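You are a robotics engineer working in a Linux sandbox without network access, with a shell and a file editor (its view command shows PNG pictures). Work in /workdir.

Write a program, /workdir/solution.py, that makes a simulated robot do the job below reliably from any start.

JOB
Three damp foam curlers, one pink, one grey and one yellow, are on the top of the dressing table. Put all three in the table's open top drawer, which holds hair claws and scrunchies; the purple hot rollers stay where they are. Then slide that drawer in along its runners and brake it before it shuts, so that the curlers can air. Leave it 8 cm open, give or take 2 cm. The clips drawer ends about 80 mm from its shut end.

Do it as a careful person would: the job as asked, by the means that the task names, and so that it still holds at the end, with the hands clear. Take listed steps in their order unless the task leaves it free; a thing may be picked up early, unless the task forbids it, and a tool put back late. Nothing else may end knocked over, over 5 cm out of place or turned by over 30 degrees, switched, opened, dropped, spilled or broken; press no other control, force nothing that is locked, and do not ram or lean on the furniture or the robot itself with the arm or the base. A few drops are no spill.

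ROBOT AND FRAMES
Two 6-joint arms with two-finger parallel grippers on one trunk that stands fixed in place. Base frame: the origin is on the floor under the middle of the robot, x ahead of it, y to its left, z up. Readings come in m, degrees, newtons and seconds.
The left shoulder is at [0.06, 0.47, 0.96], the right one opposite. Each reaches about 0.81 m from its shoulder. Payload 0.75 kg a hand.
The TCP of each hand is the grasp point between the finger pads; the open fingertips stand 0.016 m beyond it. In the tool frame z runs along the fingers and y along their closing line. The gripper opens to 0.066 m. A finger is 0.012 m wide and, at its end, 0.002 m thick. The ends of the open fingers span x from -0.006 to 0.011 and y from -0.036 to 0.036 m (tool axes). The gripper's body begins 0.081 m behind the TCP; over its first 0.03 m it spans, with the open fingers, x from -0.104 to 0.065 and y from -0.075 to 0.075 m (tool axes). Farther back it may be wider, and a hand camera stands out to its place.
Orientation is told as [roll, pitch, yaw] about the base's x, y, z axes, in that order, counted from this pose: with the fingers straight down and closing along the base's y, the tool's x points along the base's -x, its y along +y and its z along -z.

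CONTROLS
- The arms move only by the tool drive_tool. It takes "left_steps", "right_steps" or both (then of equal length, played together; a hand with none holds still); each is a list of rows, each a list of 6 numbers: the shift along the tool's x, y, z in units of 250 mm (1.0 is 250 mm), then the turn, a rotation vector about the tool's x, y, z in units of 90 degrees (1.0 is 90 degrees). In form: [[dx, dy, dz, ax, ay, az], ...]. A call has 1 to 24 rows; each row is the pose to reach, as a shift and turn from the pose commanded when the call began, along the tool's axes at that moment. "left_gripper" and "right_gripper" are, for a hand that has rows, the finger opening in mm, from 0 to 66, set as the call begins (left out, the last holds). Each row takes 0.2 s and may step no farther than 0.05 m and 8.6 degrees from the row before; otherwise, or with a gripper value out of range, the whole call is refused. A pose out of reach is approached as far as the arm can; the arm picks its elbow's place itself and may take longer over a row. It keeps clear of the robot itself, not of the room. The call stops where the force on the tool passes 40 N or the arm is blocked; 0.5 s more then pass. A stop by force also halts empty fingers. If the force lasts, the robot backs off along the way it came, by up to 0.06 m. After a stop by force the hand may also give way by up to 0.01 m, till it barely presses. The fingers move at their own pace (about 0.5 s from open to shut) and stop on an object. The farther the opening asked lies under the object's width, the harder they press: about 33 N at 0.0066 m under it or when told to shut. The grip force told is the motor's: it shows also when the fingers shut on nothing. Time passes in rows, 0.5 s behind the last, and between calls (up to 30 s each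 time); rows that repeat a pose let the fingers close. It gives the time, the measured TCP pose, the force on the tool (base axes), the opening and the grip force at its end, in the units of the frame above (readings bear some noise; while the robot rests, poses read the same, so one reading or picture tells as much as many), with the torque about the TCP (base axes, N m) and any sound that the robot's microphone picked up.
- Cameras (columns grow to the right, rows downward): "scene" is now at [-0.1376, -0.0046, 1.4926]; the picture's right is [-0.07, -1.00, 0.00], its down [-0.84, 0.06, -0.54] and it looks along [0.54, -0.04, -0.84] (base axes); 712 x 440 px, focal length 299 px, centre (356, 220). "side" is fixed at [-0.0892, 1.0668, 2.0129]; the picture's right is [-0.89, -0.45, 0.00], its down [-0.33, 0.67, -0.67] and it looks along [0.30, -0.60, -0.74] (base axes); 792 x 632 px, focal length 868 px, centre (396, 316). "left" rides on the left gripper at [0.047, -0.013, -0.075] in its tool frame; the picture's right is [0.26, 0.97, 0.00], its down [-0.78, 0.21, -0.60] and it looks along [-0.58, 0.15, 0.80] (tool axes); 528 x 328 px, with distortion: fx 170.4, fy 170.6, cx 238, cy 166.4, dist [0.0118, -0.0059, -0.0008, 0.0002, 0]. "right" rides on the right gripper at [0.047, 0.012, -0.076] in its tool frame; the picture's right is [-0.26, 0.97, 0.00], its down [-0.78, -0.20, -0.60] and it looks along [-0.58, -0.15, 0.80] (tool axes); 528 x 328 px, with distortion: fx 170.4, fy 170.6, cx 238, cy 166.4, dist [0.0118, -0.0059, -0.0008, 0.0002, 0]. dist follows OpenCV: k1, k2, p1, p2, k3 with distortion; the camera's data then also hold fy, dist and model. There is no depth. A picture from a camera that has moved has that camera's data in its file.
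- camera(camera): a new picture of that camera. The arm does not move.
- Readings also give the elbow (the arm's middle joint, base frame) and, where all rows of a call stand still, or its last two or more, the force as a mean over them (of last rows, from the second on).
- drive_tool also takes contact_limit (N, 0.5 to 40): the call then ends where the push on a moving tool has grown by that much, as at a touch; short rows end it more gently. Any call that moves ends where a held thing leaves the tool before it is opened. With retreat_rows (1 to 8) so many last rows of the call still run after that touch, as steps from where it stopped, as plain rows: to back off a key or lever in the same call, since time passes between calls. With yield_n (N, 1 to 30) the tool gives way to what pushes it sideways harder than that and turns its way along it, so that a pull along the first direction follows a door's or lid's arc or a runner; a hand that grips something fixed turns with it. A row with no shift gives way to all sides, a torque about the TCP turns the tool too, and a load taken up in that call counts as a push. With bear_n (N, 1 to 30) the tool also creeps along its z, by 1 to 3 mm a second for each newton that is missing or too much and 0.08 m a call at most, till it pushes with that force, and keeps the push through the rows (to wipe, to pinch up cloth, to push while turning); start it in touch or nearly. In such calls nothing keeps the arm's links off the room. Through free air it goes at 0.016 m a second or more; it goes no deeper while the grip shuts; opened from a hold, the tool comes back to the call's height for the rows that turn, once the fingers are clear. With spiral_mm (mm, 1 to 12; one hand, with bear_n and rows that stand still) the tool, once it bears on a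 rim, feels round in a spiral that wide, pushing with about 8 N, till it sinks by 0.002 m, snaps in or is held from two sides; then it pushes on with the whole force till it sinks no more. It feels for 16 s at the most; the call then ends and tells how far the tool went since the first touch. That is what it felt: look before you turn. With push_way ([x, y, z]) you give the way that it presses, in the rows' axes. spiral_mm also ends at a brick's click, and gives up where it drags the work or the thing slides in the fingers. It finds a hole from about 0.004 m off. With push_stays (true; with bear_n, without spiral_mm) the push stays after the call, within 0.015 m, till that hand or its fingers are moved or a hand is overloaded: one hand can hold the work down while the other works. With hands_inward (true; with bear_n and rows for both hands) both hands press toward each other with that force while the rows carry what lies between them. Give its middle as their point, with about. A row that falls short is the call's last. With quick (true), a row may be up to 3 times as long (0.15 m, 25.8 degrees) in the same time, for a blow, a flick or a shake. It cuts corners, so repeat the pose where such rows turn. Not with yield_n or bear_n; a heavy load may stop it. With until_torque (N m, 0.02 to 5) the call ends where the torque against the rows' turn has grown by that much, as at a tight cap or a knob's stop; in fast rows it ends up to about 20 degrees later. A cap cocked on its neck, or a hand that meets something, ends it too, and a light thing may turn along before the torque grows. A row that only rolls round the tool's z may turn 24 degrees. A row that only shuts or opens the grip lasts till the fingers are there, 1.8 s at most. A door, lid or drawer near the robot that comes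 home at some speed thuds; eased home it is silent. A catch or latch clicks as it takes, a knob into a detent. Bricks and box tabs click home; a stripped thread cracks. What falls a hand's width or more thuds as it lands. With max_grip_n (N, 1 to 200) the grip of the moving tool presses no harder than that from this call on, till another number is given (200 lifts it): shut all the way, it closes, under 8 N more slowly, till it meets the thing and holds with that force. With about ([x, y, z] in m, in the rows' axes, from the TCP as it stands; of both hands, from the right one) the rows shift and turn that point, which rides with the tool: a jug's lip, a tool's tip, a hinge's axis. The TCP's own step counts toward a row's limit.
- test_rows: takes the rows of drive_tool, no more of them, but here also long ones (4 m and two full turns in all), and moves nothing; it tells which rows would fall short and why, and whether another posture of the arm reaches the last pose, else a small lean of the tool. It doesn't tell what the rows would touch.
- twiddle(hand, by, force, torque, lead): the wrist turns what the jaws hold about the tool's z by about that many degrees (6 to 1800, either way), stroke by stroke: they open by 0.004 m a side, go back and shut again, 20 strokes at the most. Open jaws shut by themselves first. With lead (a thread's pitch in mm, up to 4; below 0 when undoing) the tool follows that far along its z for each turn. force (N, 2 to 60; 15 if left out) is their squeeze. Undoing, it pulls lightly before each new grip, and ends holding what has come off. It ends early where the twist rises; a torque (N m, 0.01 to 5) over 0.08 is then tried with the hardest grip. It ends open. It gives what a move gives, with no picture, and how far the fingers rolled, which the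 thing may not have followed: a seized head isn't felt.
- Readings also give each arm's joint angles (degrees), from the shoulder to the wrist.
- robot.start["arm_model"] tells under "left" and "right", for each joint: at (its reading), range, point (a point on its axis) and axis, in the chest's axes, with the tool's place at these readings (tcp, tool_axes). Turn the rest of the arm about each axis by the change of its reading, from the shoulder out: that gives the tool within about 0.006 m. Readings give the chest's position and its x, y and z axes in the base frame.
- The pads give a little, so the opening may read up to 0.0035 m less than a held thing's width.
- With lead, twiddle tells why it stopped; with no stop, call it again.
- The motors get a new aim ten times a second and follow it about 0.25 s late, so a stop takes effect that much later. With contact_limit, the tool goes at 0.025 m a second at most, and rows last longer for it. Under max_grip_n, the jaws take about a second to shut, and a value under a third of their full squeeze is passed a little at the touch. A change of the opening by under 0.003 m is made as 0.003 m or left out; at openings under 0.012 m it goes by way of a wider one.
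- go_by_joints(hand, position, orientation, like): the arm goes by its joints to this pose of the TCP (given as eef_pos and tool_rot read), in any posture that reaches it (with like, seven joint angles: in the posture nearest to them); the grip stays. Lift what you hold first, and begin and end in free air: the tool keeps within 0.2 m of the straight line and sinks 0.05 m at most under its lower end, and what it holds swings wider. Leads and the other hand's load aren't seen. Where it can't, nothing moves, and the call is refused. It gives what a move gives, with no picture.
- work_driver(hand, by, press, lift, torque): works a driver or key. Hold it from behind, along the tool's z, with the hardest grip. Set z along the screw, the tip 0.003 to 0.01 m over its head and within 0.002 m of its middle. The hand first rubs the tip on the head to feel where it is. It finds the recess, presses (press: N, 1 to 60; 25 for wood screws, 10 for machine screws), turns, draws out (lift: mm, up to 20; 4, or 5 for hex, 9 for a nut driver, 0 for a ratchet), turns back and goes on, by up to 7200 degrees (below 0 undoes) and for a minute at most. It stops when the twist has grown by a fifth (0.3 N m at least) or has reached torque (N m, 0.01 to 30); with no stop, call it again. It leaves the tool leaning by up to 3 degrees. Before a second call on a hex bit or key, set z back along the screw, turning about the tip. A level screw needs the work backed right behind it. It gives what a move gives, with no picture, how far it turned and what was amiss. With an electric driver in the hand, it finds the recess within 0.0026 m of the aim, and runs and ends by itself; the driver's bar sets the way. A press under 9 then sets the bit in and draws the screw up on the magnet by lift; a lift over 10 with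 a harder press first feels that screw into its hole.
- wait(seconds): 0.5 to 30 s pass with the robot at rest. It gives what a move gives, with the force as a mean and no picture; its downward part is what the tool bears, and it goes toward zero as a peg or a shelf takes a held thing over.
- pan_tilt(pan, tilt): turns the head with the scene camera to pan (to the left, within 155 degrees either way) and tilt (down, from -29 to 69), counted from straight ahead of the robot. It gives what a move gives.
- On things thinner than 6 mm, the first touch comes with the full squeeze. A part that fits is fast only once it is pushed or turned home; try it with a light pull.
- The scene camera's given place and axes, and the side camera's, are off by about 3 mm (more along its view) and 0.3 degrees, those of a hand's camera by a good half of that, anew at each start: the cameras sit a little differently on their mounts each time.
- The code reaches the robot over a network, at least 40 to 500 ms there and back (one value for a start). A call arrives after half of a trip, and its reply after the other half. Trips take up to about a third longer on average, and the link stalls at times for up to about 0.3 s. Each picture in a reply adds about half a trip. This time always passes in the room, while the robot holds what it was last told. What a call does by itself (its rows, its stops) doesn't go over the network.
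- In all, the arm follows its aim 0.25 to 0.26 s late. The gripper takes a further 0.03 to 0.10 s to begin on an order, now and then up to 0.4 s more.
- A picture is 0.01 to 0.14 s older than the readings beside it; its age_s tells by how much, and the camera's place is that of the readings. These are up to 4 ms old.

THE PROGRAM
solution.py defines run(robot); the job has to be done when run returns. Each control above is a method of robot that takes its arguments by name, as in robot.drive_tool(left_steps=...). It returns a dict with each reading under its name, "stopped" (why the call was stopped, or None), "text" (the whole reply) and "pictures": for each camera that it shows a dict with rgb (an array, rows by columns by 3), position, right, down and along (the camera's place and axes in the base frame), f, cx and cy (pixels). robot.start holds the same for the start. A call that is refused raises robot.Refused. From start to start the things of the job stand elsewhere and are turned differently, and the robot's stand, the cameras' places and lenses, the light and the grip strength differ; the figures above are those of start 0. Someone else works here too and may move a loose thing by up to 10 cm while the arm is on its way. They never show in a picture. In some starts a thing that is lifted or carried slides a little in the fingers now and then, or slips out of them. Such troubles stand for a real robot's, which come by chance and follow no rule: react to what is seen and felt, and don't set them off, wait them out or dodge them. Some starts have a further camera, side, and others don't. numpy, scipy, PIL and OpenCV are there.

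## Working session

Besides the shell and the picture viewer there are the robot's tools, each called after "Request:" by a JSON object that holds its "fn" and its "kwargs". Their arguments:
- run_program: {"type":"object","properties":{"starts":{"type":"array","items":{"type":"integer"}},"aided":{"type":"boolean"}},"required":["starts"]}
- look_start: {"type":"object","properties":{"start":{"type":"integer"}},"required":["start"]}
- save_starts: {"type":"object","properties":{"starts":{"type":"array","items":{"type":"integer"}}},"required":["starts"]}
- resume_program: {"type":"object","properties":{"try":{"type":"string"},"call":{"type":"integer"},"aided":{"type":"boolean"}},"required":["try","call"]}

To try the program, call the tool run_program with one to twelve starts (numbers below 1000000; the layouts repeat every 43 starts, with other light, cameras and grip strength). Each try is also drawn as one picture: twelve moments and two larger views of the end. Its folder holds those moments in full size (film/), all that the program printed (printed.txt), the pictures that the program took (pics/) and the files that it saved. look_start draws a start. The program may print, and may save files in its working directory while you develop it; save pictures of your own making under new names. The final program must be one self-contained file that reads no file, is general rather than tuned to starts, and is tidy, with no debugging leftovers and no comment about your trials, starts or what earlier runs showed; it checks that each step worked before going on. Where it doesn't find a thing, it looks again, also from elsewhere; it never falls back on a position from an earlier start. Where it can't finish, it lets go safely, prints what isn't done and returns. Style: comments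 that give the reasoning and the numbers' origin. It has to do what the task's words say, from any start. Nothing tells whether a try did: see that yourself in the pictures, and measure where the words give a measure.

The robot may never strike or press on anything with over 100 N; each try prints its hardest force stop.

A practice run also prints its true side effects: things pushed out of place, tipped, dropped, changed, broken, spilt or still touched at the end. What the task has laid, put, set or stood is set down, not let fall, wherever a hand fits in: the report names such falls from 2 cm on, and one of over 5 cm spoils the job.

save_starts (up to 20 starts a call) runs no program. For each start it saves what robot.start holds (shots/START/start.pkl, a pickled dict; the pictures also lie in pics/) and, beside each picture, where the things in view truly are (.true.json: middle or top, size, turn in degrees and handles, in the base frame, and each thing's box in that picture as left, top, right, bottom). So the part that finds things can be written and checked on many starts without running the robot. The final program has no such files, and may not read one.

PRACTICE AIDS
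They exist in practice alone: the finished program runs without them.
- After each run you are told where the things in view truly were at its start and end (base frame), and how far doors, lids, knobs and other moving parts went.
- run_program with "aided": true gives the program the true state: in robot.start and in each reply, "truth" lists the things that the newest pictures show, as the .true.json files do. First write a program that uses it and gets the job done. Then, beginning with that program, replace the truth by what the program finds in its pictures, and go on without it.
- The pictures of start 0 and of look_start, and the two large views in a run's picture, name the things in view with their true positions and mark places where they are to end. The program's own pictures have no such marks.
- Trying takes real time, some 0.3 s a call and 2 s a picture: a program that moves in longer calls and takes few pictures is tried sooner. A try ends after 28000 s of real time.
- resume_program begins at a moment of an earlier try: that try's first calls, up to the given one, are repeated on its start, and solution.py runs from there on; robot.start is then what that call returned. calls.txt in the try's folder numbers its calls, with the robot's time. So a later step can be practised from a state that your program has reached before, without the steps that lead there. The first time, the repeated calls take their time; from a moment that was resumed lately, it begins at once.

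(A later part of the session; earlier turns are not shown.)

Request:
{"fn": "run_program", "kwargs": {"starts": [296213,224371,238992,240022,602684,255586]}}

```text
start 296213: the program ran to its end; ended at 348 s after 205 calls; force stops 0; side effects: none; picture: runs/042_start296213/film.png
truly, at the start (base frame, m): foam curler middle [0.607, 0.088, 0.891], turned 154.0 degrees; clips drawer top [0.583, -0.143, 0.665], turned -96.0 degrees; foam curler middle [0.615, 0.273, 0.891], turned 169.0 degrees; foam curler middle [0.709, 0.333, 0.891], turned -13.0 degrees; clips drawer middle [0.515, -0.137, 0.699], slid to 0.21 (shut 0.0, open 0.385); nail polish cap middle [0.597, -0.215, 0.902], turned -96.0 degrees; makeup brush middle [0.585, -0.035, 0.866], turned -96.0 degrees; nail polish bottle middle [0.597, -0.215, 0.879], turned -96.0 degrees; scrunchie middle [0.394, -0.152, 0.675], turned -92.0 degrees; scrunchie middle [0.406, -0.051, 0.675], turned -98.0 degrees; hair claw jaw middle [0.403, -0.265, 0.68], turned to -0.0 degrees (shut 0.0, open 42.0); hair claw jaw middle [0.389, 0.041, 0.68], turned to -0.0 degrees (shut 0.0, open 42.0); hair claw middle [0.406, 0.038, 0.688], turned -100.0 degrees; hair claw middle [0.42, -0.269, 0.688], turned -104.0 degrees
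truly, at the end (base frame, m): foam curler middle [0.592, -0.176, 0.696], turned 174.0 degrees; foam curler middle [0.592, -0.117, 0.696], turned 157.0 degrees; foam curler middle [0.578, -0.23, 0.696], turned 29.0 degrees; clips drawer middle [0.644, -0.15, 0.699], slid to 0.0809 (shut 0.0, open 0.385); hairbrush middle [0.534, -0.611, 0.88], turned -93.0 degrees; wax warmer dial middle [0.634, -0.669, 0.904], turned to 0.0 degrees (shut 0.0, open 180.0)
truly, parts that move: clips drawer slides from 0 (shut) to 385 (open) mm: 210 at the start, 80.9 to 210 on the way, 80.9 at the end; hair claw jaw turns from 0 (shut) to 42 (open) degrees: -0 at the start, -0 to -0 on the way, -0 at the end; hair claw jaw turns from 0 (shut) to 42 (open) degrees: -0 at the start, -0 to -0 on the way, -0 at the end; wax warmer dial turns from 0 (shut) to 180 (open) degrees: 0 at the start, 0 to 0 on the way, 0 at the end; battery cover turns from 0 (shut) to 100 (open) degrees: -0 at the start, -0 to -0 on the way, -0 at the end; mirror light key slides from 0 (shut) to 2 (open) mm: -0 at the start, -0 to -0 on the way, -0 at the end; hot roller switch turns from -8 (shut) to 8 (open) degrees: -8 at the start, -8 to -8 on the way, -8 at the end; makeup mirror head turns from 0 (shut) to 40 (open) degrees: 0 at the start, 0 to 0 on the way, 0 at the end
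Done: the curlers are in the drawer, 79 mm open.

start 224371: the program ran to its end; ended at 343 s after 221 calls; force stops 0; side effects: none; picture: runs/042_start224371/film.png
truly, at the start (base frame, m): foam curler middle [0.701, 0.138, 0.891], turned 22.0 degrees; clips drawer top [0.566, -0.16, 0.665], turned -94.0 degrees; foam curler middle [0.576, 0.235, 0.891], turned 80.0 degrees; foam curler middle [0.656, 0.306, 0.891], turned -97.0 degrees; clips drawer middle [0.498, -0.155, 0.699], slid to 0.21 (shut 0.0, open 0.385); makeup brush middle [0.565, -0.051, 0.866], turned -94.0 degrees; nail polish cap middle [0.582, -0.231, 0.902], turned -94.0 degrees; nail polish bottle middle [0.582, -0.231, 0.879], turned -94.0 degrees; scrunchie middle [0.387, -0.072, 0.675], turned -96.0 degrees; scrunchie middle [0.377, -0.173, 0.675], turned -91.0 degrees; hair claw middle [0.385, 0.017, 0.688], turned -99.0 degrees; hair claw jaw middle [0.426, 0.014, 0.68], turned to -0.0 degrees (shut 0.0, open 42.0); hair claw middle [0.444, 0.014, 0.688], turned -93.0 degrees
truly, at the end (base frame, m): 
truly, parts that move: clips drawer slides from 0 (shut) to 385 (open) mm: 210 at the start, 79.7 to 210 on the way, 79.7 at the end; hair claw jaw turns from 0 (shut) to 42 (open) degrees: -0 at the start, -0 to -0 on the way, -0 at the end; wax warmer dial turns from 0 (shut) to 180 (open) degrees: 0 at the start, 0 to 0 on the way, 0 at the end; battery cover turns from 0 (shut) to 100 (open) degrees: -0 at the start, -0 to -0 on the way, -0 at the end; mirror light key slides from 0 (shut) to 2 (open) mm: -0 at the start, -0 to -0 on the way, -0 at the end; hot roller switch turns from -8 (shut) to 8 (open) degrees: -8 at the start, -8 to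 -8 on the way, -8 at the end; makeup mirror head turns from 0 (shut) to 40 (open) degrees: 0 at the start, 0 to 0 on the way, 0 at the end; hair dryer switch slides from 0 (shut) to 16 (open) mm: -0 at the start, -0 to -0 on the way, -0 at the end
Done: the curlers are in the drawer, 79 mm open.

start 238992: the program ran to its end; ended at 357 s after 209 calls; force stops 0; side effects: none; picture: runs/042_start238992/film.png
truly, at the start (base frame, m): foam curler middle [0.625, 0.123, 0.891], turned -55.0 degrees; clips drawer top [0.565, -0.217, 0.665], turned -95.0 degrees; foam curler middle [0.559, 0.161, 0.891], turned 2.0 degrees; foam curler middle [0.685, 0.261, 0.891], turned -101.0 degrees; clips drawer middle [0.497, -0.211, 0.699], slid to 0.21 (shut 0.0, open 0.385); makeup brush middle [0.565, -0.108, 0.866], turned -95.0 degrees; nail polish cap middle [0.581, -0.288, 0.902], turned -95.0 degrees; hair claw jaw middle [0.368, -0.036, 0.68], turned to -0.0 degrees (shut 0.0, open 42.0); nail polish bottle middle [0.581, -0.288, 0.879], turned -95.0 degrees; hair claw middle [0.386, -0.039, 0.688], turned -99.0 degrees; hair claw jaw middle [0.426, -0.042, 0.68], turned to -0.0 degrees (shut 0.0, open 42.0)
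truly, at the end (base frame, m): foam curler middle [0.567, -0.222, 0.696], turned 13.0 degrees; foam curler middle [0.579, -0.182, 0.696], turned -31.0 degrees; foam curler middle [0.568, -0.263, 0.696], turned 71.0 degrees; clips drawer middle [0.628, -0.222, 0.699], slid to 0.0784 (shut 0.0, open 0.385); hairbrush middle [0.524, -0.685, 0.88], turned -92.0 degrees
truly, parts that move: clips drawer slides from 0 (shut) to 385 (open) mm: 210 at the start, 78.4 to 210 on the way, 78.4 at the end; hair claw jaw turns from 0 (shut) to 42 (open) degrees: -0 at the start, -0 to -0 on the way, -0 at the end; hair claw jaw turns from 0 (shut) to 42 (open) degrees: -0 at the start, -0 to -0 on the way, -0 at the end; battery cover turns from 0 (shut) to 100 (open) degrees: -0 at the start, -0 to -0 on the way, -0 at the end; mirror light key slides from 0 (shut) to 2 (open) mm: -0 at the start, -0 to -0 on the way, -0 at the end; hot roller switch turns from -8 (shut) to 8 (open) degrees: -8 at the start, -8 to -8 on the way, -8 at the end; hair claw jaw turns from 0 (shut) to 42 (open) degrees: -0 at the start, -0 to -0 on the way, -0 at the end; hair claw jaw turns from 0 (shut) to 42 (open) degrees: -0 at the start, -0 to -0 on the way, -0 at the end
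Done: the curlers are in the drawer, 77 mm open.

start 240022: the program ran to its end; ended at 239 s after 148 calls; force stops 0; side effects: none; picture: runs/042_start240022/film.png
truly, at the start (base frame, m): foam curler middle [0.279, 0.526, 0.891], turned -152.0 degrees; clips drawer top [0.532, 0.261, 0.665], turned -52.0 degrees; foam curler middle [0.22, 0.64, 0.891], turned 131.0 degrees; foam curler middle [0.347, 0.544, 0.891], turned 138.0 degrees; clips drawer middle [0.478, 0.218, 0.699], slid to 0.21 (shut 0.0, open 0.385); makeup brush middle [0.457, 0.34, 0.866], turned -52.0 degrees; hair dryer middle [0.611, 0.487, 0.885], turned 118.0 degrees; hair dryer switch middle [0.642, 0.443, 0.911], slid to -0.0 (shut 0.0, open 0.016); nail polish cap middle [0.592, 0.219, 0.902], turned -52.0 degrees; nail polish bottle middle [0.592, 0.219, 0.879], turned -52.0 degrees; lipstick cap middle [0.262, 0.748, 0.911], turned -52.0 degrees; rechargeable battery middle [0.192, 0.692, 0.867], turned -52.0 degrees; lipstick middle [0.262, 0.748, 0.875], turned -52.0 degrees; mirror light key middle [0.487, 0.738, 0.878], slid to -0.0 (shut 0.0, open 0.002); battery cover middle [0.442, 0.776, 0.894], turned to -0.0 degrees (shut 0.0, open 100.0); makeup mirror head middle [0.5, 0.822, 1.06], turned to 0.0 degrees (shut 0.0, open 40.0)
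truly, at the end (base frame, m): foam curler middle [0.523, 0.284, 0.696], turned 146.0 degrees; foam curler middle [0.6, 0.192, 0.696], turned 11.0 degrees; foam curler middle [0.56, 0.239, 0.696], turned 76.0 degrees; clips drawer middle [0.584, 0.302, 0.699], slid to 0.0749 (shut 0.0, open 0.385); lipstick cap middle [0.262, 0.748, 0.911], turned -52.0 degrees; rechargeable battery middle [0.192, 0.692, 0.867], turned -52.0 degrees; lipstick middle [0.262, 0.748, 0.875], turned -52.0 degrees; makeup mirror head middle [0.5, 0.822, 1.06], turned to 0.0 degrees (shut 0.0, open 40.0); hot roller middle [0.134, 0.813, 0.891], turned -52.0 degrees; battery cover middle [0.442, 0.776, 0.894], turned to -0.0 degrees (shut 0.0, open 100.0); mirror light key middle [0.487, 0.738, 0.878], slid to -0.0 (shut 0.0, open 0.002); hot roller middle [0.091, 0.868, 0.891], turned -52.0 degrees; lighted makeup mirror middle [0.475, 0.802, 0.945], turned -52.0 degrees; hot roller lid middle [0.247, 0.992, 0.955], turned to -0.0 degrees (shut 0.0, open 105.0); makeup brush middle [0.457, 0.34, 0.866], turned -52.0 degrees; hair dryer middle [0.611, 0.487, 0.885], turned 118.0 degrees
truly, parts that move: clips drawer slides from 0 (shut) to 385 (open) mm: 210 at the start, 74.9 to 210 on the way, 74.9 at the end; hair dryer switch slides from 0 (shut) to 16 (open) mm: -0 at the start, -0 to -0 on the way, -0 at the end; mirror light key slides from 0 (shut) to 2 (open) mm: -0 at the start, -0 to -0 on the way, -0 at the end; battery cover turns from 0 (shut) to 100 (open) degrees: -0 at the start, -0 to -0 on the way, -0 at the end; makeup mirror head turns from 0 (shut) to 40 (open) degrees: 0 at the start, 0 to 0 on the way, 0 at the end; hot roller switch turns from -8 (shut) to 8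 (open) degrees: -8 at the start, -8 to -8 on the way, -8 at the end; hot roller lid turns from 0 (shut) to 105 (open) degrees: -0 at the start, -0 to -0 on the way, -0 at the end; hair claw jaw turns from 0 (shut) to 42 (open) degrees: -0 at the start, -0 to -0 on the way, -0 at the end
Done: the curlers are in the drawer, 75 mm open.

start 602684: the program ran to its end; ended at 226 s after 161 calls; force stops 0; side effects: none; picture: runs/042_start602684/film.png
truly, at the start (base frame, m): foam curler middle [0.279, 0.526, 0.891], turned -152.0 degrees; clips drawer top [0.532, 0.261, 0.665], turned -52.0 degrees; foam curler middle [0.22, 0.64, 0.891], turned 131.0 degrees; foam curler middle [0.347, 0.544, 0.891], turned 138.0 degrees; clips drawer middle [0.478, 0.218, 0.699], slid to 0.21 (shut 0.0, open 0.385); makeup brush middle [0.457, 0.34, 0.866], turned -52.0 degrees; nail polish cap middle [0.592, 0.219, 0.902], turned -52.0 degrees
truly, at the end (base frame, m): foam curler middle [0.577, 0.204, 0.696], turned 113.0 degrees; foam curler middle [0.536, 0.268, 0.68], turned 34.0 degrees; foam curler middle [0.619, 0.154, 0.696], turned 77.0 degrees; clips drawer middle [0.583, 0.301, 0.699], slid to 0.0767 (shut 0.0, open 0.385); lipstick cap middle [0.262, 0.748, 0.911], turned -52.0 degrees; rechargeable battery middle [0.192, 0.692, 0.867], turned -52.0 degrees; lipstick middle [0.262, 0.748, 0.875], turned -52.0 degrees; hot roller middle [0.134, 0.813, 0.891], turned -52.0 degrees; makeup mirror head middle [0.5, 0.822, 1.06], turned to 0.0 degrees (shut 0.0, open 40.0); battery cover middle [0.442, 0.776, 0.894], turned to -0.0 degrees (shut 0.0, open 100.0); mirror light key middle [0.487, 0.738, 0.878], slid to -0.0 (shut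 0.0, open 0.002); hot roller switch middle [0.206, 0.908, 0.897], turned to -8.0 degrees (shut -8.0, open 8.0); hot roller middle [0.091, 0.868, 0.891], turned -52.0 degrees; lighted makeup mirror middle [0.475, 0.802, 0.945], turned -52.0 degrees; hot roller lid middle [0.247, 0.992, 0.955], turned to -0.0 degrees (shut 0.0, open 105.0); makeup brush middle [0.457, 0.34, 0.866], turned -52.0 degrees
truly, parts that move: clips drawer slides from 0 (shut) to 385 (open) mm: 210 at the start, 76.7 to 210 on the way, 76.7 at the end; makeup mirror head turns from 0 (shut) to 40 (open) degrees: 0 at the start, 0 to 0 on the way, 0 at the end; battery cover turns from 0 (shut) to 100 (open) degrees: -0 at the start, -0 to -0 on the way, -0 at the end; mirror light key slides from 0 (shut) to 2 (open) mm: -0 at the start, -0 to -0 on the way, -0 at the end; hot roller switch turns from -8 (shut) to 8 (open) degrees: -8 at the start, -8 to -8 on the way, -8 at the end; hot roller lid turns from 0 (shut) to 105 (open) degrees: -0 at the start, -0 to -0 on the way, -0 at the end; hair claw jaw turns from 0 (shut) to 42 (open) degrees: -0 at the start, -0 to -0 on the way, -0 at the end; hair claw jaw turns from 0 (shut) to 42 (open) degrees: -0 at the start, -0 to -0 on the way, -0 at the end
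Trying again: the pink curler is not before the left hand.
Done: the curlers are in the drawer, 77 mm open.

start 255586: the program ran to its end; ended at 347 s after 195 calls; force stops 0; side effects: none; picture: runs/042_start255586/film.png
truly, at the start (base frame, m): foam curler middle [0.656, 0.259, 0.891], turned -141.0 degrees; clips drawer top [0.559, -0.122, 0.665], turned -84.0 degrees; foam curler middle [0.507, 0.333, 0.891], turned 176.0 degrees; foam curler middle [0.609, 0.182, 0.891], turned -76.0 degrees; clips drawer middle [0.491, -0.129, 0.699], slid to 0.21 (shut 0.0, open 0.385); hot roller middle [0.508, 0.697, 0.891], turned -84.0 degrees; powder compact lid middle [0.486, 0.826, 0.875], turned to -0.0 degrees (shut 0.0, open 125.0); powder compact middle [0.486, 0.826, 0.866], turned -70.0 degrees; hot roller middle [0.515, 0.628, 0.891], turned -84.0 degrees; makeup brush middle [0.539, -0.015, 0.866], turned -84.0 degrees; hot roller middle [0.522, 0.558, 0.891], turned -84.0 degrees; nail polish cap middle [0.587, -0.189, 0.902], turned -84.0 degrees; nail polish bottle middle [0.587, -0.189, 0.879], turned -84.0 degrees; steamer key middle [0.619, 0.877, 0.922], slid to -0.0 (shut 0.0, open 0.002); hot roller switch middle [0.633, 0.599, 0.897], turned to -8.0 degrees (shut -8.0, open 8.0); scrunchie middle [0.367, -0.066, 0.675], turned -86.0 degrees
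truly, at the end (base frame, m): foam curler middle [0.567, -0.139, 0.696], turned 124.0 degrees; foam curler middle [0.57, -0.191, 0.696], turned -151.0 degrees; foam curler middle [0.557, -0.092, 0.696], turned -146.0 degrees; clips drawer middle [0.62, -0.116, 0.699], slid to 0.0803 (shut 0.0, open 0.385); hot roller middle [0.515, 0.628, 0.891], turned -84.0 degrees; hot roller middle [0.508, 0.697, 0.891], turned -84.0 degrees; hot roller middle [0.522, 0.558, 0.891], turned -84.0 degrees; rechargeable battery middle [0.505, 0.425, 0.867], turned -84.0 degrees; powder compact lid middle [0.486, 0.826, 0.875], turned to -0.0 degrees (shut 0.0, open 125.0); powder compact middle [0.486, 0.826, 0.866], turned -70.0 degrees; lipstick cap middle [0.595, 0.435, 0.911], turned -84.0 degrees; hairbrush middle [0.603, -0.59, 0.88], turned -81.0 degrees; hot roller switch middle [0.633, 0.599, 0.897], turned to -8.0 degrees (shut -8.0, open 8.0)
truly, parts that move: clips drawer slides from 0 (shut) to 385 (open) mm: 210 at the start, 80.3 to 210 on the way, 80.3 at the end; powder compact lid turns from 0 (shut) to 125 (open) degrees: -0 at the start, -0 to -0 on the way, -0 at the end; steamer key slides from 0 (shut) to 2 (open) mm: -0 at the start, -0 to -0 on the way, -0 at the end; hot roller switch turns from -8 (shut) to 8 (open) degrees: -8 at the start, -8 to -8 on the way, -8 at the end; hair claw jaw turns from 0 (shut) to 42 (open) degrees: -0 at the start, -0 to -0 on the way, -0 at the end; mirror light key slides from 0 (shut) to 2 (open) mm: -0 at the start, -0 to -0 on the way, -0 at the end; battery cover turns from 0 (shut) to 100 (open) degrees: -0 at the start, -0 to -0 on the way, -0 at the end; hair dryer switch slides from 0 (shut) to 16 (open) mm: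 -0 at the start, -0 to -0 on the way, -0 at the end
Done: the curlers are in the drawer, 80 mm open.
```

```bash
cd /workdir/dev && cat build.sh && python3 sm.py 42 | head -150
```

```text
#!/bin/bash
cd /workdir/dev; if [ "$1" = final ]; then cp core.py ../solution.py; else cat core.py dbg.py $1 > ../solution.py; fi; python3 -m py_compile ../solution.py && echo built
042_start224371 maxF 33 push ['r'] [12, 16, 10, 11, 11, 23, 7, 9, 13, 26, 23] [] 
     L3[ 9.8 -3. 13.5] R3[ 1.9 -2. 23.7] set(-54,31,718 Fz8 q [ 47  49  82 -15  41 -28] )
     L3[11.8 0.2 11. ] R3[ 1.9 -1.4 23.6] set(-55,-11,722 Fz10 q [ 43  44  92 -16  36 -28] )
     L3[12.6 -0.5 11.8] R3[ 1. -1.7 23. ] set(-57,-52,718 Fz7 q [ 40  41 100 -18  31 -30] )
042_start238992 maxF 29 push ['r'] [11, 11, 12, 17, 15, 10, 13, 13, 16, 20, 15] [] 
     L3[11.8 -0.4 12. ] R3[-0. -1.1 24.9] set(-67,23,724 Fz6 q [ 42  42  96 -17  34 -28] )
     L3[13.1 0.2 11. ] R3[ 1.7 -2.2 23.4] set(-66,-16,720 Fz8 q [ 38  39 103 -18  29 -29] )
     L3[15.5 0.2 10.9] R3[-1.3 -1.2 23.7] set(-66,-62,722 Fz9 q [ 33  35 111 -20  23 -32] )
042_start240022 maxF 19 push ['l'] [12, 14, 16, 22, 15, 16, 8, 20, 13, 20, 21] [] 
     L3[ 9. 0.3 14. ] set(-69,19,708 Fz10 q [ 41  40 107 -34  17  20] )
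     L3[ 9.1 0.8 12.4] set(-69,-35,708 Fz8 q [ 42  45  97 -30  17  15] )
     L3[ 8.1 -1.7 11.7] set(-70,-100,711 Fz8 q [ 42  51  83 -23  20   9] )
042_start255586 maxF 24 push ['l'] [22, 23, 6, 21, 22, 14, 17, 22, 27, 31, 19] [] 
     L3[11.3 -0.3 12.1] set(-72,33,715 Fz9 q [ 55  65  58  29  17 -58] )
     L4[11.1 -0.2 11.4] R3[ 2.3 -0.8 22.8] set(-68,-17,717 Fz7 q [ 43  43  94 -15  32 -39] )
     L3[10.3 -1. 13.3] R3[ 0.4 -1.6 26.1] set(-69,-66,720 Fz6 q [ 40  41 100 -21  33 -37] )
042_start296213 maxF 30 push ['r'] [17, 18, 9, 10, 18, 20, 29, 29] [] 
     L3[11.5 -0. 12.7] R3[ 4. -0.8 23.7] set(-66,32,718 Fz8 q [ 47  52  74 -14  45 -27] )
     L3[12.9 0.2 12.5] R3[ 3.8 -2.6 22.3] set(-66,-2,712 Fz8 q [ 44  49  83 -15  39 -28] )
     L3[13.4 -0.8 11. ] R3[ 1.6 -2.9 23.9] set(-67,-76,722 Fz4 q [ 38  40  99 -17  31 -31] )
042_start602684 maxF 29 push ['l'] [15, 15, 16, 20, 19, 20, 9, 22, 17, 23, 26] [] 
     L3[10.9 -1.6 11.5] set(-70,0,691 Fz6 q [ 44  64  59 -15  80   1] )
     L3[ 9.7 0.7 11.1] set(-71,-77,714 Fz22 q [ 42  47  92 -31  14  17] )
     L3[ 8. -1.7 11.1] set(-69,-142,723 Fz12 q [ 44  57  66 -17  34   2] )
```

```bash
cd /workdir/dev && sed -n 1,480p core.py
```

```text
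"""Put three foam curlers into the dressing table's open drawer, then slide the
drawer in until it stands 8 cm open.

The head camera finds the drawer, the curlers and the free room round them. The
arms are soft and read a few degrees wrong, so each grip is aimed with that
hand's own camera. Where the arm that reaches a curler cannot reach the drawer's
free floor, it passes the curler to the other hand above the drawer.
"""
from collections import namedtuple
from functools import partial
from itertools import product

import cv2
import numpy as np
from scipy.ndimage import binary_dilation, binary_fill_holes, gaussian_filter1d, map_coordinates
from scipy.optimize import least_squares
from scipy.spatial.transform import Rotation

# Sizes of the furniture and the curlers (m), measured in calibrated pictures.
TOP_Z = 0.860       # the table's top
LIP_Z = 0.835       # the lower edge of that top
FRONT_Z = 0.823     # the upper edge of the drawer's front
FRONT_THICKNESS = 0.019
SETBACK = 0.031     # shut, the front's inner face lies this far in under the top
WALL_Z = 0.775      # the upper edge of the drawer's wooden box
WALL_HALF = 0.207   # half of that box's outer width
FLOOR_Z = 0.665     # the drawer's floor
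RADIUS, LENGTH = 0.0165, 0.062

WANTED_OPENING, OPENING_TOLERANCE = 0.08, 0.02  # the task's figures

# Ranges of hue (degrees) once the marble is balanced to white. They end short of the
# hot rollers (302), the hair dryer (370) and the drawer's wood (36). Beside the warm
# marble the grey curler looks bluish.
HUES = {"pink": (319, 365), "grey": (184, 216), "yellow": (43, 65)}
OVEREXPOSED = 248   # a channel's ceiling of 255, less the grain

# How a camera sees a curler: its errors in height (m) and tilt (degrees), its range (m), the
# least overlap with a curler's outline and the least brightness (the marble's is 1). The head
# camera has 10 pixels across a curler: it cannot judge height by size, and tells the grey
# curler (0.5 or more) from the straightener (0.4 or less) by brightness. A hand's camera has
# the arm's stated errors and shadow, but is near enough to know a tube by its shape.
Sight = namedtuple("Sight", "height tilt range match brightness")
HEAD_SIGHT = Sight(0.001, 0.3, 1.5, 0.68, 0.45)
HAND_SIGHT = Sight(0.007, 4.0, 0.5, 0.9, 0.0)

# The arms, from the robot's description and its arm model (m).
SHOULDER = {"left": np.array([0.06, 0.47, 0.96]), "right": np.array([0.06, -0.47, 0.96])}
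UPPER_ARM, FOREARM, HAND = 0.306, 0.300, 0.200
LEAST_FLEX = 12     # degrees; with a straighter wrist, small moves make the forearm spin
WIDE = 0.066        # the gripper's full opening
PAD = np.array([0.002, 0.0, 0.0])  # the middle of the pads' width, from the TCP
TIP_CORNERS = np.array(list(product((-0.006, 0.011), (-0.036, 0.036), [0.016])))

# The hand as spheres (x, y, z, radius) in the tool frame, after its stated spans
# and its outline. A finger's y counts from its pad.
FINGER = np.array([[0.002, 0.001, 0.011, 0.006], [0.002, 0.003, 0.000, 0.009],
                   [0.002, 0.007, -0.018, 0.013], [0.002, 0.012, -0.040, 0.020],
                   [0.002, 0.020, -0.065, 0.025]])
BODY = np.array([[-0.005, 0.05, -0.093, 0.027], [-0.005, -0.05, -0.093, 0.027],
                 [-0.005, 0.02, -0.105, 0.033], [-0.005, -0.02, -0.105, 0.033],
                 [-0.010, 0.00, -0.145, 0.040], [0.000, 0.00, -0.190, 0.040],
                 [0.049, 0.01, -0.078, 0.017], [0.049, -0.01, -0.078, 0.017],
                 [-0.060, 0.00, -0.125, 0.020], [-0.095, 0.00, -0.110, 0.028]])
RAIL = np.array([0.0, 0.0, -0.096])  # the middle of the crossbar on which the fingers run

BRISK = 0.04        # a row's length in free air; the robot allows 0.05 m
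GRIP_N = 10         # squashes the foam by a third: a firm hold on a few grams
AJAR = 0.05         # frees a curler, or just fits round it, without sweeping its neighbours
EMPTY = 0.008       # on a curler the fingers stop about 0.02 m apart, never this close
# The TCP's way in from a curler's end, for the first hand and for one that takes over. The
# fingertips reach 0.017 m farther; 0.005 m stay between them, or one hand may pinch the other.
PICK_INSET, TAKE_INSET = 0.015, 0.008
STAND_OFF = 0.09    # from this far back along the fingers, their camera shows a whole curler
CLEAR_Z = 0.92      # the TCP's height at which a held curler is out of the drawer's mouth
CARRY_Z = 1.02      # a carried curler then clears the things on the top (0.075 m tall)
# Leaning this far toward the robot, the gripper's body is in the middle of the
# drawer's mouth while the curler is over floor that the head camera can see. A
# curler rights itself from twice that: atan(2 RADIUS / LENGTH) is 28 degrees.
LEAN = 13
BERTH_ROOM = 0.009  # free floor round a stowed curler, for the errors of camera and arm
# The hand's swing at the drawer's front (degrees from straight down). The fingers taper
# by 11 degrees; raised by more they touch with their tips. The camera stays over the handle.
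PUSH_PITCH = (15, 48)
PUSH_TRAIL = FRONT_THICKNESS + 0.012  # from the front's inner face back to the pushing TCP

UP = np.array([0.0, 0.0, 1.0])
TOOL_Y = np.array([0.0, 1.0, 0.0])


class Mishap(Exception):
    """A step did not work out."""


class Stopped(Mishap):
    """The robot broke a move off."""


# ------------------------------------------------------------------ geometry

def unit(vector):
    return vector / np.linalg.norm(vector)


def within(distance, point, other):
    return np.linalg.norm(point - other) < distance


def turn(axis, degrees):
    return Rotation.from_rotvec(np.radians(degrees) * axis).as_matrix()


def heading_of(vector):
    return np.degrees(np.arctan2(vector[1], vector[0]))


def aim(heading, pitch, roll=0):
    """Tool axes (columns) for fingers raised by `pitch` from straight down toward
    `heading`. Unrolled, they close along a level line."""
    return Rotation.from_euler("ZYZ", [heading, 180 - pitch, roll], degrees=True).as_matrix()


def frame_about(axis, side):
    """Axes (columns) whose z is `axis` and whose y lies nearest to `side`."""
    z = unit(axis)
    x = unit(np.cross(side, z))
    return np.column_stack([x, np.cross(z, x), z])


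def grid(*axes):
    return np.stack(np.meshgrid(*axes, indexing="ij"), -1)


class Table:
    """The table's frame: u runs from the top's front edge toward the wall, v from the
    drawer's middle to the left, and z is the base's."""

    def __init__(self, x, y, heading, opening):
        self.origin = np.array([x, y, 0.0])
        self.heading = heading
        self.axes = turn(UP, heading).T
        self.inward, self.leftward = self.axes[:2]
        self.opening = opening

    @property
    def gap(self):
        """The clear width between the drawer's front and the top's edge."""
        return self.opening - SETBACK

    def to_base(self, uvz):
        return np.asarray(uvz) @ self.axes + self.origin

    def from_base(self, points):
        return (points - self.origin) @ self.axes.T


class Curler:
    """A tube along its frame's z. A grip squashes it to `width` along the frame's y."""

    CIRCLE = np.array([(np.cos(a), np.sin(a)) for a in np.radians(np.arange(0, 360, 12))])

    def __init__(self, colour, centre, frame, width=2 * RADIUS):
        self.colour, self.centre, self.frame, self.width = colour, centre, frame, width
        self.match = 0.0  # its overlap (0 to 1) with the patch that it was fitted to

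    @property
    def axis(self):
        return self.frame[:, 2]

    @property
    def upright(self):
        return abs(self.axis[2]) > 0.7

    def into(self, position, axes):
        """The same curler in the frame of a tool with that pose."""
        return Curler(self.colour, (self.centre - position) @ axes, axes.T @ self.frame)

    def distance(self, points):
        local = (points - self.centre) @ self.frame
        beside = np.hypot(local[:, 0], local[:, 1]) - RADIUS
        beyond = abs(local[:, 2]) - LENGTH / 2
        return np.hypot(np.maximum(beside, 0), np.maximum(beyond, 0))

    def rims(self):
        ring = self.CIRCLE * [RADIUS, self.width / 2] @ self.frame[:, :2].T
        return self.centre + np.vstack([ring + self.axis * LENGTH / 2,
                                        ring - self.axis * LENGTH / 2])

    def outline(self, view):
        points = view.project(self.rims())
        return points[cv2.convexHull(np.float32(points), returnPoints=False)[:, 0]]

    def silhouette(self, view):
        corners = np.int32(np.clip(self.outline(view), -2000, 2000) * 16)
        return cv2.fillConvexPoly(np.zeros(view.hue.shape, np.uint8), corners, 1, shift=4) > 0


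# -------------------------------------------------------------------- seeing

def smooth(image):
    """Just enough blur to quiet the cameras' grain."""
    return cv2.GaussianBlur(np.float32(image), (0, 0), 0.8)


def white_among(colours, share):
    """The room is warm in colour, so the share of pixels with most blue are its white ones.
    Overexposed pixels have lost their tint and count for the brightness alone."""
    white, tint = (np.median(some[some[:, 2] >= np.quantile(some[:, 2], 1 - share)], 0)
                   for some in (colours, colours[colours.max(1) < OVEREXPOSED]))
    return tint * white[2] / tint[2]


class View:
    """A picture with its camera's geometry."""

    def __init__(self, picture, white=None):
        self.raw = np.float32(picture["rgb"])
        self.rgb = smooth(self.raw)
        self.origin = np.array(picture["position"], float)
        self.axes = np.array([picture[key] for key in ("right", "down", "along")], float)
        self.focal = np.array([picture["f"], picture.get("fy", picture["f"])])
        # The given centre counts from the first pixel's corner, arrays from its middle.
        self.middle = np.array([picture["cx"], picture["cy"]]) - 0.5
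        self.dist = picture.get("dist", np.zeros(5))
        # Until the top is found, count on an eighth of the picture being white.
        self.balance(white_among(self.rgb.reshape(-1, 3), 1 / 8) if white is None else white)

    def marble_white(self, table):
        """The colour of the lit half of the top, or None if little of it shows."""
        points = grid(np.arange(0.02, 0.35, 0.01), np.arange(-0.4, 0.6, 0.01), [TOP_Z])
        points = table.to_base(points.reshape(-1, 3))
        colours = np.column_stack([self.sample(self.rgb[..., k], points) for k in range(3)])
        colours = colours[colours[:, 2] > 60]  # the black arms and fingers are darker
        return white_among(colours, 1 / 2) if sum(colours.max(1) < OVEREXPOSED) > 150 else None

    def balance(self, white):
        colour = self.raw / white
        # An overexposed channel is taken to be as strong as the others, so white stays white.
        colour = smooth(np.where(self.raw < OVEREXPOSED, colour, colour.max(2, keepdims=True)))
        self.blue = colour[..., 2]  # the channel in which wood and white differ most
        self.hue, self.saturation, self.value = cv2.split(cv2.cvtColor(colour, cv2.COLOR_RGB2HSV))
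        self.chroma = self.saturation * self.value

    def pixel_size(self, points):
        return np.maximum((points - self.origin) @ self.axes[2], 1e-3) / self.focal[0]

    def project(self, points):
        local = (points - self.origin) @ self.axes.T
        x, y = np.moveaxis(local[..., :2] / np.maximum(local[..., 2:], 1e-3), -1, 0)
        k1, k2, p1, p2, k3 = self.dist
        r2 = np.minimum(x * x + y * y, 4.0)  # the lens model holds only inside the picture
        gain = 1 + k1 * r2 + k2 * r2 ** 2 + k3 * r2 ** 3 + 2 * (p1 * y + p2 * x) * (r2 < 4)
        return self.middle + self.focal * np.stack([x * gain + p2 * r2, y * gain + p1 * r2], -1)

    def shows(self, points):
        pixels = self.project(points)
        return np.all((pixels > 0) & (pixels < self.hue.shape[::-1]))

    def on_level(self, pixels, z):
        """Where the pixels' rays meet a level, leaving out the lens's slight distortion."""
        rays = (pixels - self.middle) / self.focal @ self.axes[:2] + self.axes[2]
        return self.origin + rays * (z - self.origin[2]) / np.minimum(rays[..., 2:], -1e-3)

    def all_on_level(self, z):
        return self.on_level(np.moveaxis(np.indices(self.hue.shape)[::-1], 0, -1), z)

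    def sample(self, image, points, outside=0.0):
        """The values of a one-channel image where the given points show in it."""
        pixels = self.project(points)
        return map_coordinates(np.float32(image), [pixels[..., 1], pixels[..., 0]],
                               order=1, cval=outside)

    def foam(self, colour, stretch=0.0):
        """Pixels of a curler's colour, its range of hue stretched downward by a share.
        Foam has a saturation of 0.25 or more, marble and paint under 0.08; the limit on
        chroma keeps the grain of black things out. The lit rim is paler, and counts
        where it borders on the full colour."""
        low, high = HUES[colour]
        low -= stretch * (high - low)
        off = abs((self.hue - (low + high) / 2 + 180) % 360 - 180) - (high - low) / 2
        full = (off < 0) & (self.saturation > 0.16) & (self.chroma > 0.05)
        if colour == "pink":  # with its red overexposed it shows as a faint magenta (300)
            full |= ((self.rgb[..., 0] > OVEREXPOSED) & (abs(self.hue - 310) < 15)
                     & (self.saturation > 0.09))
        pale = (off < 10) & (abs(self.saturation - 0.14) < 0.06) & (self.value > 0.6)
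        return binary_dilation(full, iterations=2, mask=full | pale)

    def wood(self):
        """0 to 1: how much a pixel is like the drawer's wood (saturation 0.35 to 0.5)."""
        return np.clip((self.saturation - 0.1) / 0.2, 0, 1) * (abs(self.hue - 36) < 16)


def edge_offsets(view, image, points, across, reach):
    """For each point, the offset along `across` at which the image rises most steeply,
    and that slope as a rise over 8 mm."""
    steps = np.arange(-reach, reach, 0.0005)
    profiles = view.sample(image, points[:, None] + steps[:, None] * across, np.nan)
    rise = 16 * np.nan_to_num(gaussian_filter1d(profiles, 4, axis=1, order=1))
    return steps[rise.argmax(1)], rise.max(1)


def rough_table(view):
    """Search plan views for the open drawer: a wooden strip of the drawer's width
    between two white ones, the drawer's front and the table's top."""
    cell = 0.006
    steps = np.arange(-0.66, 0.66, cell)  # round a point 0.5 m ahead: all that the arms reach
    plan = grid(steps, steps, [(LIP_Z + FRONT_Z) / 2])[:, :, 0]
    images = view.wood(), np.clip(view.blue / 0.8, 0, 1) * (view.saturation < 0.18)
    half = int(0.18 / cell)  # the box lies lower than this level, so it shows narrower
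    best_score, best = 0.3, None  # a drawer in full view scores about 0.75
    for heading in range(-60, 61, 3):
        frame = Table(0.5, 0.0, heading, 0.0)
        wood, pale = (view.sample(image, frame.to_base(plan)) for image in images)
        # At the strip's right end the wood gives way to the white cabinet.
        end = np.roll(wood, half - 2, 1) * np.roll(1 - wood, half + 3, 1)
        wood, pale = (cv2.blur(image, (2 * half + 1, 3)) for image in (wood, pale))
        near = np.roll(pale, 2, 0) * np.roll(wood, -2, 0)
        far = np.roll(pale, -2, 0) * np.roll(wood, 2, 0)
        total = np.cumsum(wood * end, 0)
        for gap in range(12, 60):  # from 0.07 m to the end of the runners
            score = np.sqrt(abs(near[:-gap] * far[gap:])) * (total[gap:] - total[:-gap]) / gap
            if score.max() > best_score:
                i, j = np.unravel_index(score.argmax(), score.shape)
                x, y, _ = frame.to_base([steps[i + gap], steps[j], 0])
                best_score, best = score.max(), Table(x, y, heading, gap * cell + SETBACK)
    return best


def find_table(view):
    """The table's frame and the drawer's opening, fitted to the top's edge, the drawer's
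    front and its right wall; None if they do not show."""
    table = rough_table(view)
    if table is None:
        return None
    along = np.linspace(-0.18, 0.18, 37)
    for reach in (0.024, 0.012):
        wall = grid(np.linspace(0.055 - table.gap, 0.01, 15), [-WALL_HALF], [WALL_Z])
        edges = [  # points, the way across the edge, the image, whether it moves with the drawer
            (grid([0], along, [LIP_Z]), (1, 0), view.blue, 0),
            (grid([-table.gap], along, [FRONT_Z]), (-1, 0), view.blue, 1),
            (wall, (0, 1), view.wood(), 0)]
        rows, offsets = [], []
        for points, (du, dv), image, moves in edges:
            points = points.reshape(-1, 3)
            offset, rise = edge_offsets(view, image, table.to_base(points),
                                        du * table.inward + dv * table.leftward, reach)
            clear = rise > 0.12
            if clear.mean() < 0.5:
                return None
            rows += [(du, dv, dv * u - du * v, moves) for u, v, _ in points[clear]]
            offsets += list(offset[clear])
        fit = least_squares(lambda x, a, b: a @ x - b, np.zeros(4), loss="soft_l1",
                            f_scale=0.001, args=(np.array(rows), np.array(offsets)))
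        x, y, _ = table.to_base([*fit.x[:2], 0])
        table = Table(x, y, table.heading + np.degrees(fit.x[2]), table.opening + fit.x[3])
    return table if np.mean(abs(fit.fun) < 0.003) > 0.7 else None  # 0.003 m is one pixel


def find_opening(view, table, side):
    """The drawer's opening, from the left (`side` 1) or right (-1) quarter of its front;
    None if that does not show within 0.05 m of where `table` has it."""
    points = grid([-table.gap], side * np.linspace(0.1, 0.19, 15), [FRONT_Z]).reshape(-1, 3)
    # In the weakest channel the white front rises by 0.35 or more, the contents by less.
    offset, rise = edge_offsets(view, view.value - view.chroma, table.to_base(points),
                                -table.inward, 0.05)
    in_line = (abs(offset - np.median(offset)) < 0.003) & (rise > 0.25)
    return table.opening + np.median(offset) if in_line.mean() > 0.6 else None


def without_tails(patch):
    """The patch less all that is under a third as thick as its body, such as a brush's
    handle behind a curler. Growing back by half more than was pared keeps square corners."""
    depth = cv2.distanceTransform(np.uint8(patch), cv2.DIST_L2, 5)
    pared = depth.max() / 3
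    return patch & (cv2.distanceTransform(np.uint8(depth <= pared), cv2.DIST_L2, 5) <= 1.5 * pared)


def patches(view, colour, purity):
    """The connected patches of a curler's colour, with the tube's dark hole filled.

    Uneven light may carry one side's hue toward that of other things. So a patch also
    comes as grown into those hues, while a share of `purity` is of the proper colour.
    The fit then tells which has a curler's shape."""
    square, sure, smaller = np.ones((3, 3)), view.foam(colour), False
    for stretch in (0.0, 0.18, 0.36):
        mask = cv2.morphologyEx(np.uint8(view.foam(colour, stretch)), cv2.MORPH_CLOSE, square)
        mask = cv2.morphologyEx(np.uint8(binary_fill_holes(mask)), cv2.MORPH_OPEN, square)
        count, labels, stats, _ = cv2.connectedComponentsWithStats(mask)
        for patch in (labels == k for k in range(1, count) if stats[k, cv2.CC_STAT_AREA] >= 30):
            if sure[patch].mean() > purity and (patch & smaller).sum() < 0.98 * patch.sum():
                smaller |= patch
                yield without_tails(patch)


def outside_by(outline, points):
    """Signed distances (pixels) of points from a convex outline."""
    sides = np.roll(outline, -1, 0) - outline
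    normals = sides[:, ::-1] * [1, -1] / (np.linalg.norm(sides, axis=1, keepdims=True) + 1e-9)
    return (points @ normals.T - (outline * normals).sum(1)).max(1)


def fit_curler(view, patch, guess, doubt):
    """Move the guess till its outline lies on the patch's border. `doubt` is how far the
    guess may be off: along its x, y and z (m) and about its x and y (degrees)."""
    # Black fingers, the other curlers and the picture's frame may hide a part. A border
    # against them tells little more than that the curler reaches at least so far.
    cover = (view.value < 0.33) & (view.chroma < 0.05)
    for colour in HUES.keys() - {guess.colour}:
        cover |= view.foam(colour) & (view.chroma > 0.12)
    cover[[0, -1]] = cover[:, [0, -1]] = True
    cover &= ~patch
    border = np.vstack([np.argwhere(patch[1:] != patch[:-1]) + [0.5, 0],
                        np.argwhere(patch[:, 1:] != patch[:, :-1]) + [0, 0.5]])
    hidden = binary_dilation(cover, iterations=3)[tuple(np.int32(border).T)]
    weight = np.sqrt(40 / len(border))  # neighbours err together: count 40 free points

    def moved(x):
        x = x * doubt
        tilt = Rotation.from_rotvec([*x[3:], 0], degrees=True).as_matrix()
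        return Curler(guess.colour, guess.centre + guess.frame @ x[:3], guess.frame @ tilt,
                      guess.width)

    def misfit(x, stray):
        # Blur carries the colour about 0.7 pixels past the true outline.
        miss = outside_by(moved(x).outline(view), border[:, ::-1]) - 0.7
        miss = np.where(hidden & (miss < 0), 0.3 * miss, miss)
        return np.append(weight * miss / (1 + (miss / stray) ** 2) ** 0.42, x)

    def settle(x):
        for stray in (5.0, 1.2):  # pixels from which on a border point loses its say
            fit = least_squares(misfit, x, args=(stray,), max_nfev=25, ftol=1e-4)
            x = fit.x
        return fit

    # From beside the patch the fit may lean across instead of moving: begin over it, too.
    across = (np.argwhere(patch).mean(0)[::-1] - view.project(guess.centre)) @ view.axes[:2]
    over = np.append(across * view.pixel_size(guess.centre) @ guess.frame / doubt[:3], [0, 0])
    curler = moved(min(settle(np.zeros(5)), settle(over), key=lambda fit: fit.cost).x)
    shape = curler.silhouette(view) & ~cover
    curler.match = (shape & patch).sum() / (shape | patch).sum()
    return curler


def hole_darkness(view, curler):
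    """0 to 1: how much darker the middle of the near end is than the rim round it."""
    toward = np.sign(curler.axis @ (view.origin - curler.centre))
    end = curler.centre + curler.axis * toward * LENGTH / 2
    ring = Curler.CIRCLE @ curler.frame[:, :2].T * RADIUS
    hole, rim = (view.sample(view.value, end + ring * share).mean() for share in (0.3, 0.85))
    return np.clip(1 - hole / max(rim, 0.01), 0, 1) * view.shows(end + ring)


def find_resting(view, colour, level, region, sight):
    """The curler of that colour that stands or lies on a level, at a place for which
    `region` holds, or None."""
    best_score, best = 0.88, None  # takes a clean outline, or a fair one with the tube's hole
    for patch in patches(view, colour, purity=0.55):  # a shaded hot roller is up to half pink
        pixel = np.argwhere(patch).mean(0)[::-1]
        centre = view.on_level(pixel, level + LENGTH / 2)
        # A side view has 2 RADIUS LENGTH; an end view or a half hidden one has less, and
        # wide lenses stretch what lies near their edge.
        size = patch.sum() * view.pixel_size(centre) ** 2 / (2 * RADIUS * LENGTH)
        if not (within(sight.range, centre, view.origin) and region(centre) and 0.25 < size < 4
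                and np.median(view.value[patch]) > sight.brightness):
            continue
        fits = [fit_curler(view, patch, Curler(colour, centre, np.eye(3)),
                           (0.03, 0.03, sight.height, sight.tilt, sight.tilt))]
        for heading in (0, 60, 120):
            lying = Curler(colour, view.on_level(pixel, level + RADIUS),
                           frame_about(turn(UP, heading)[:, 0], UP))
            fits.append(fit_curler(view, patch, lying, (0.03, sight.height, 0.03, sight.tilt, 60)))
        for curler in fits:
            # Standing, or lying along the view, it has much the same outline: the place
            # of the hole decides, and in doubt it still stands.
            score = curler.match + 0.4 * hole_darkness(view, curler) + 0.04 * curler.upright
            if score > best_score and curler.match > sight.match:
                best_score, best = score, curler
    return best
```

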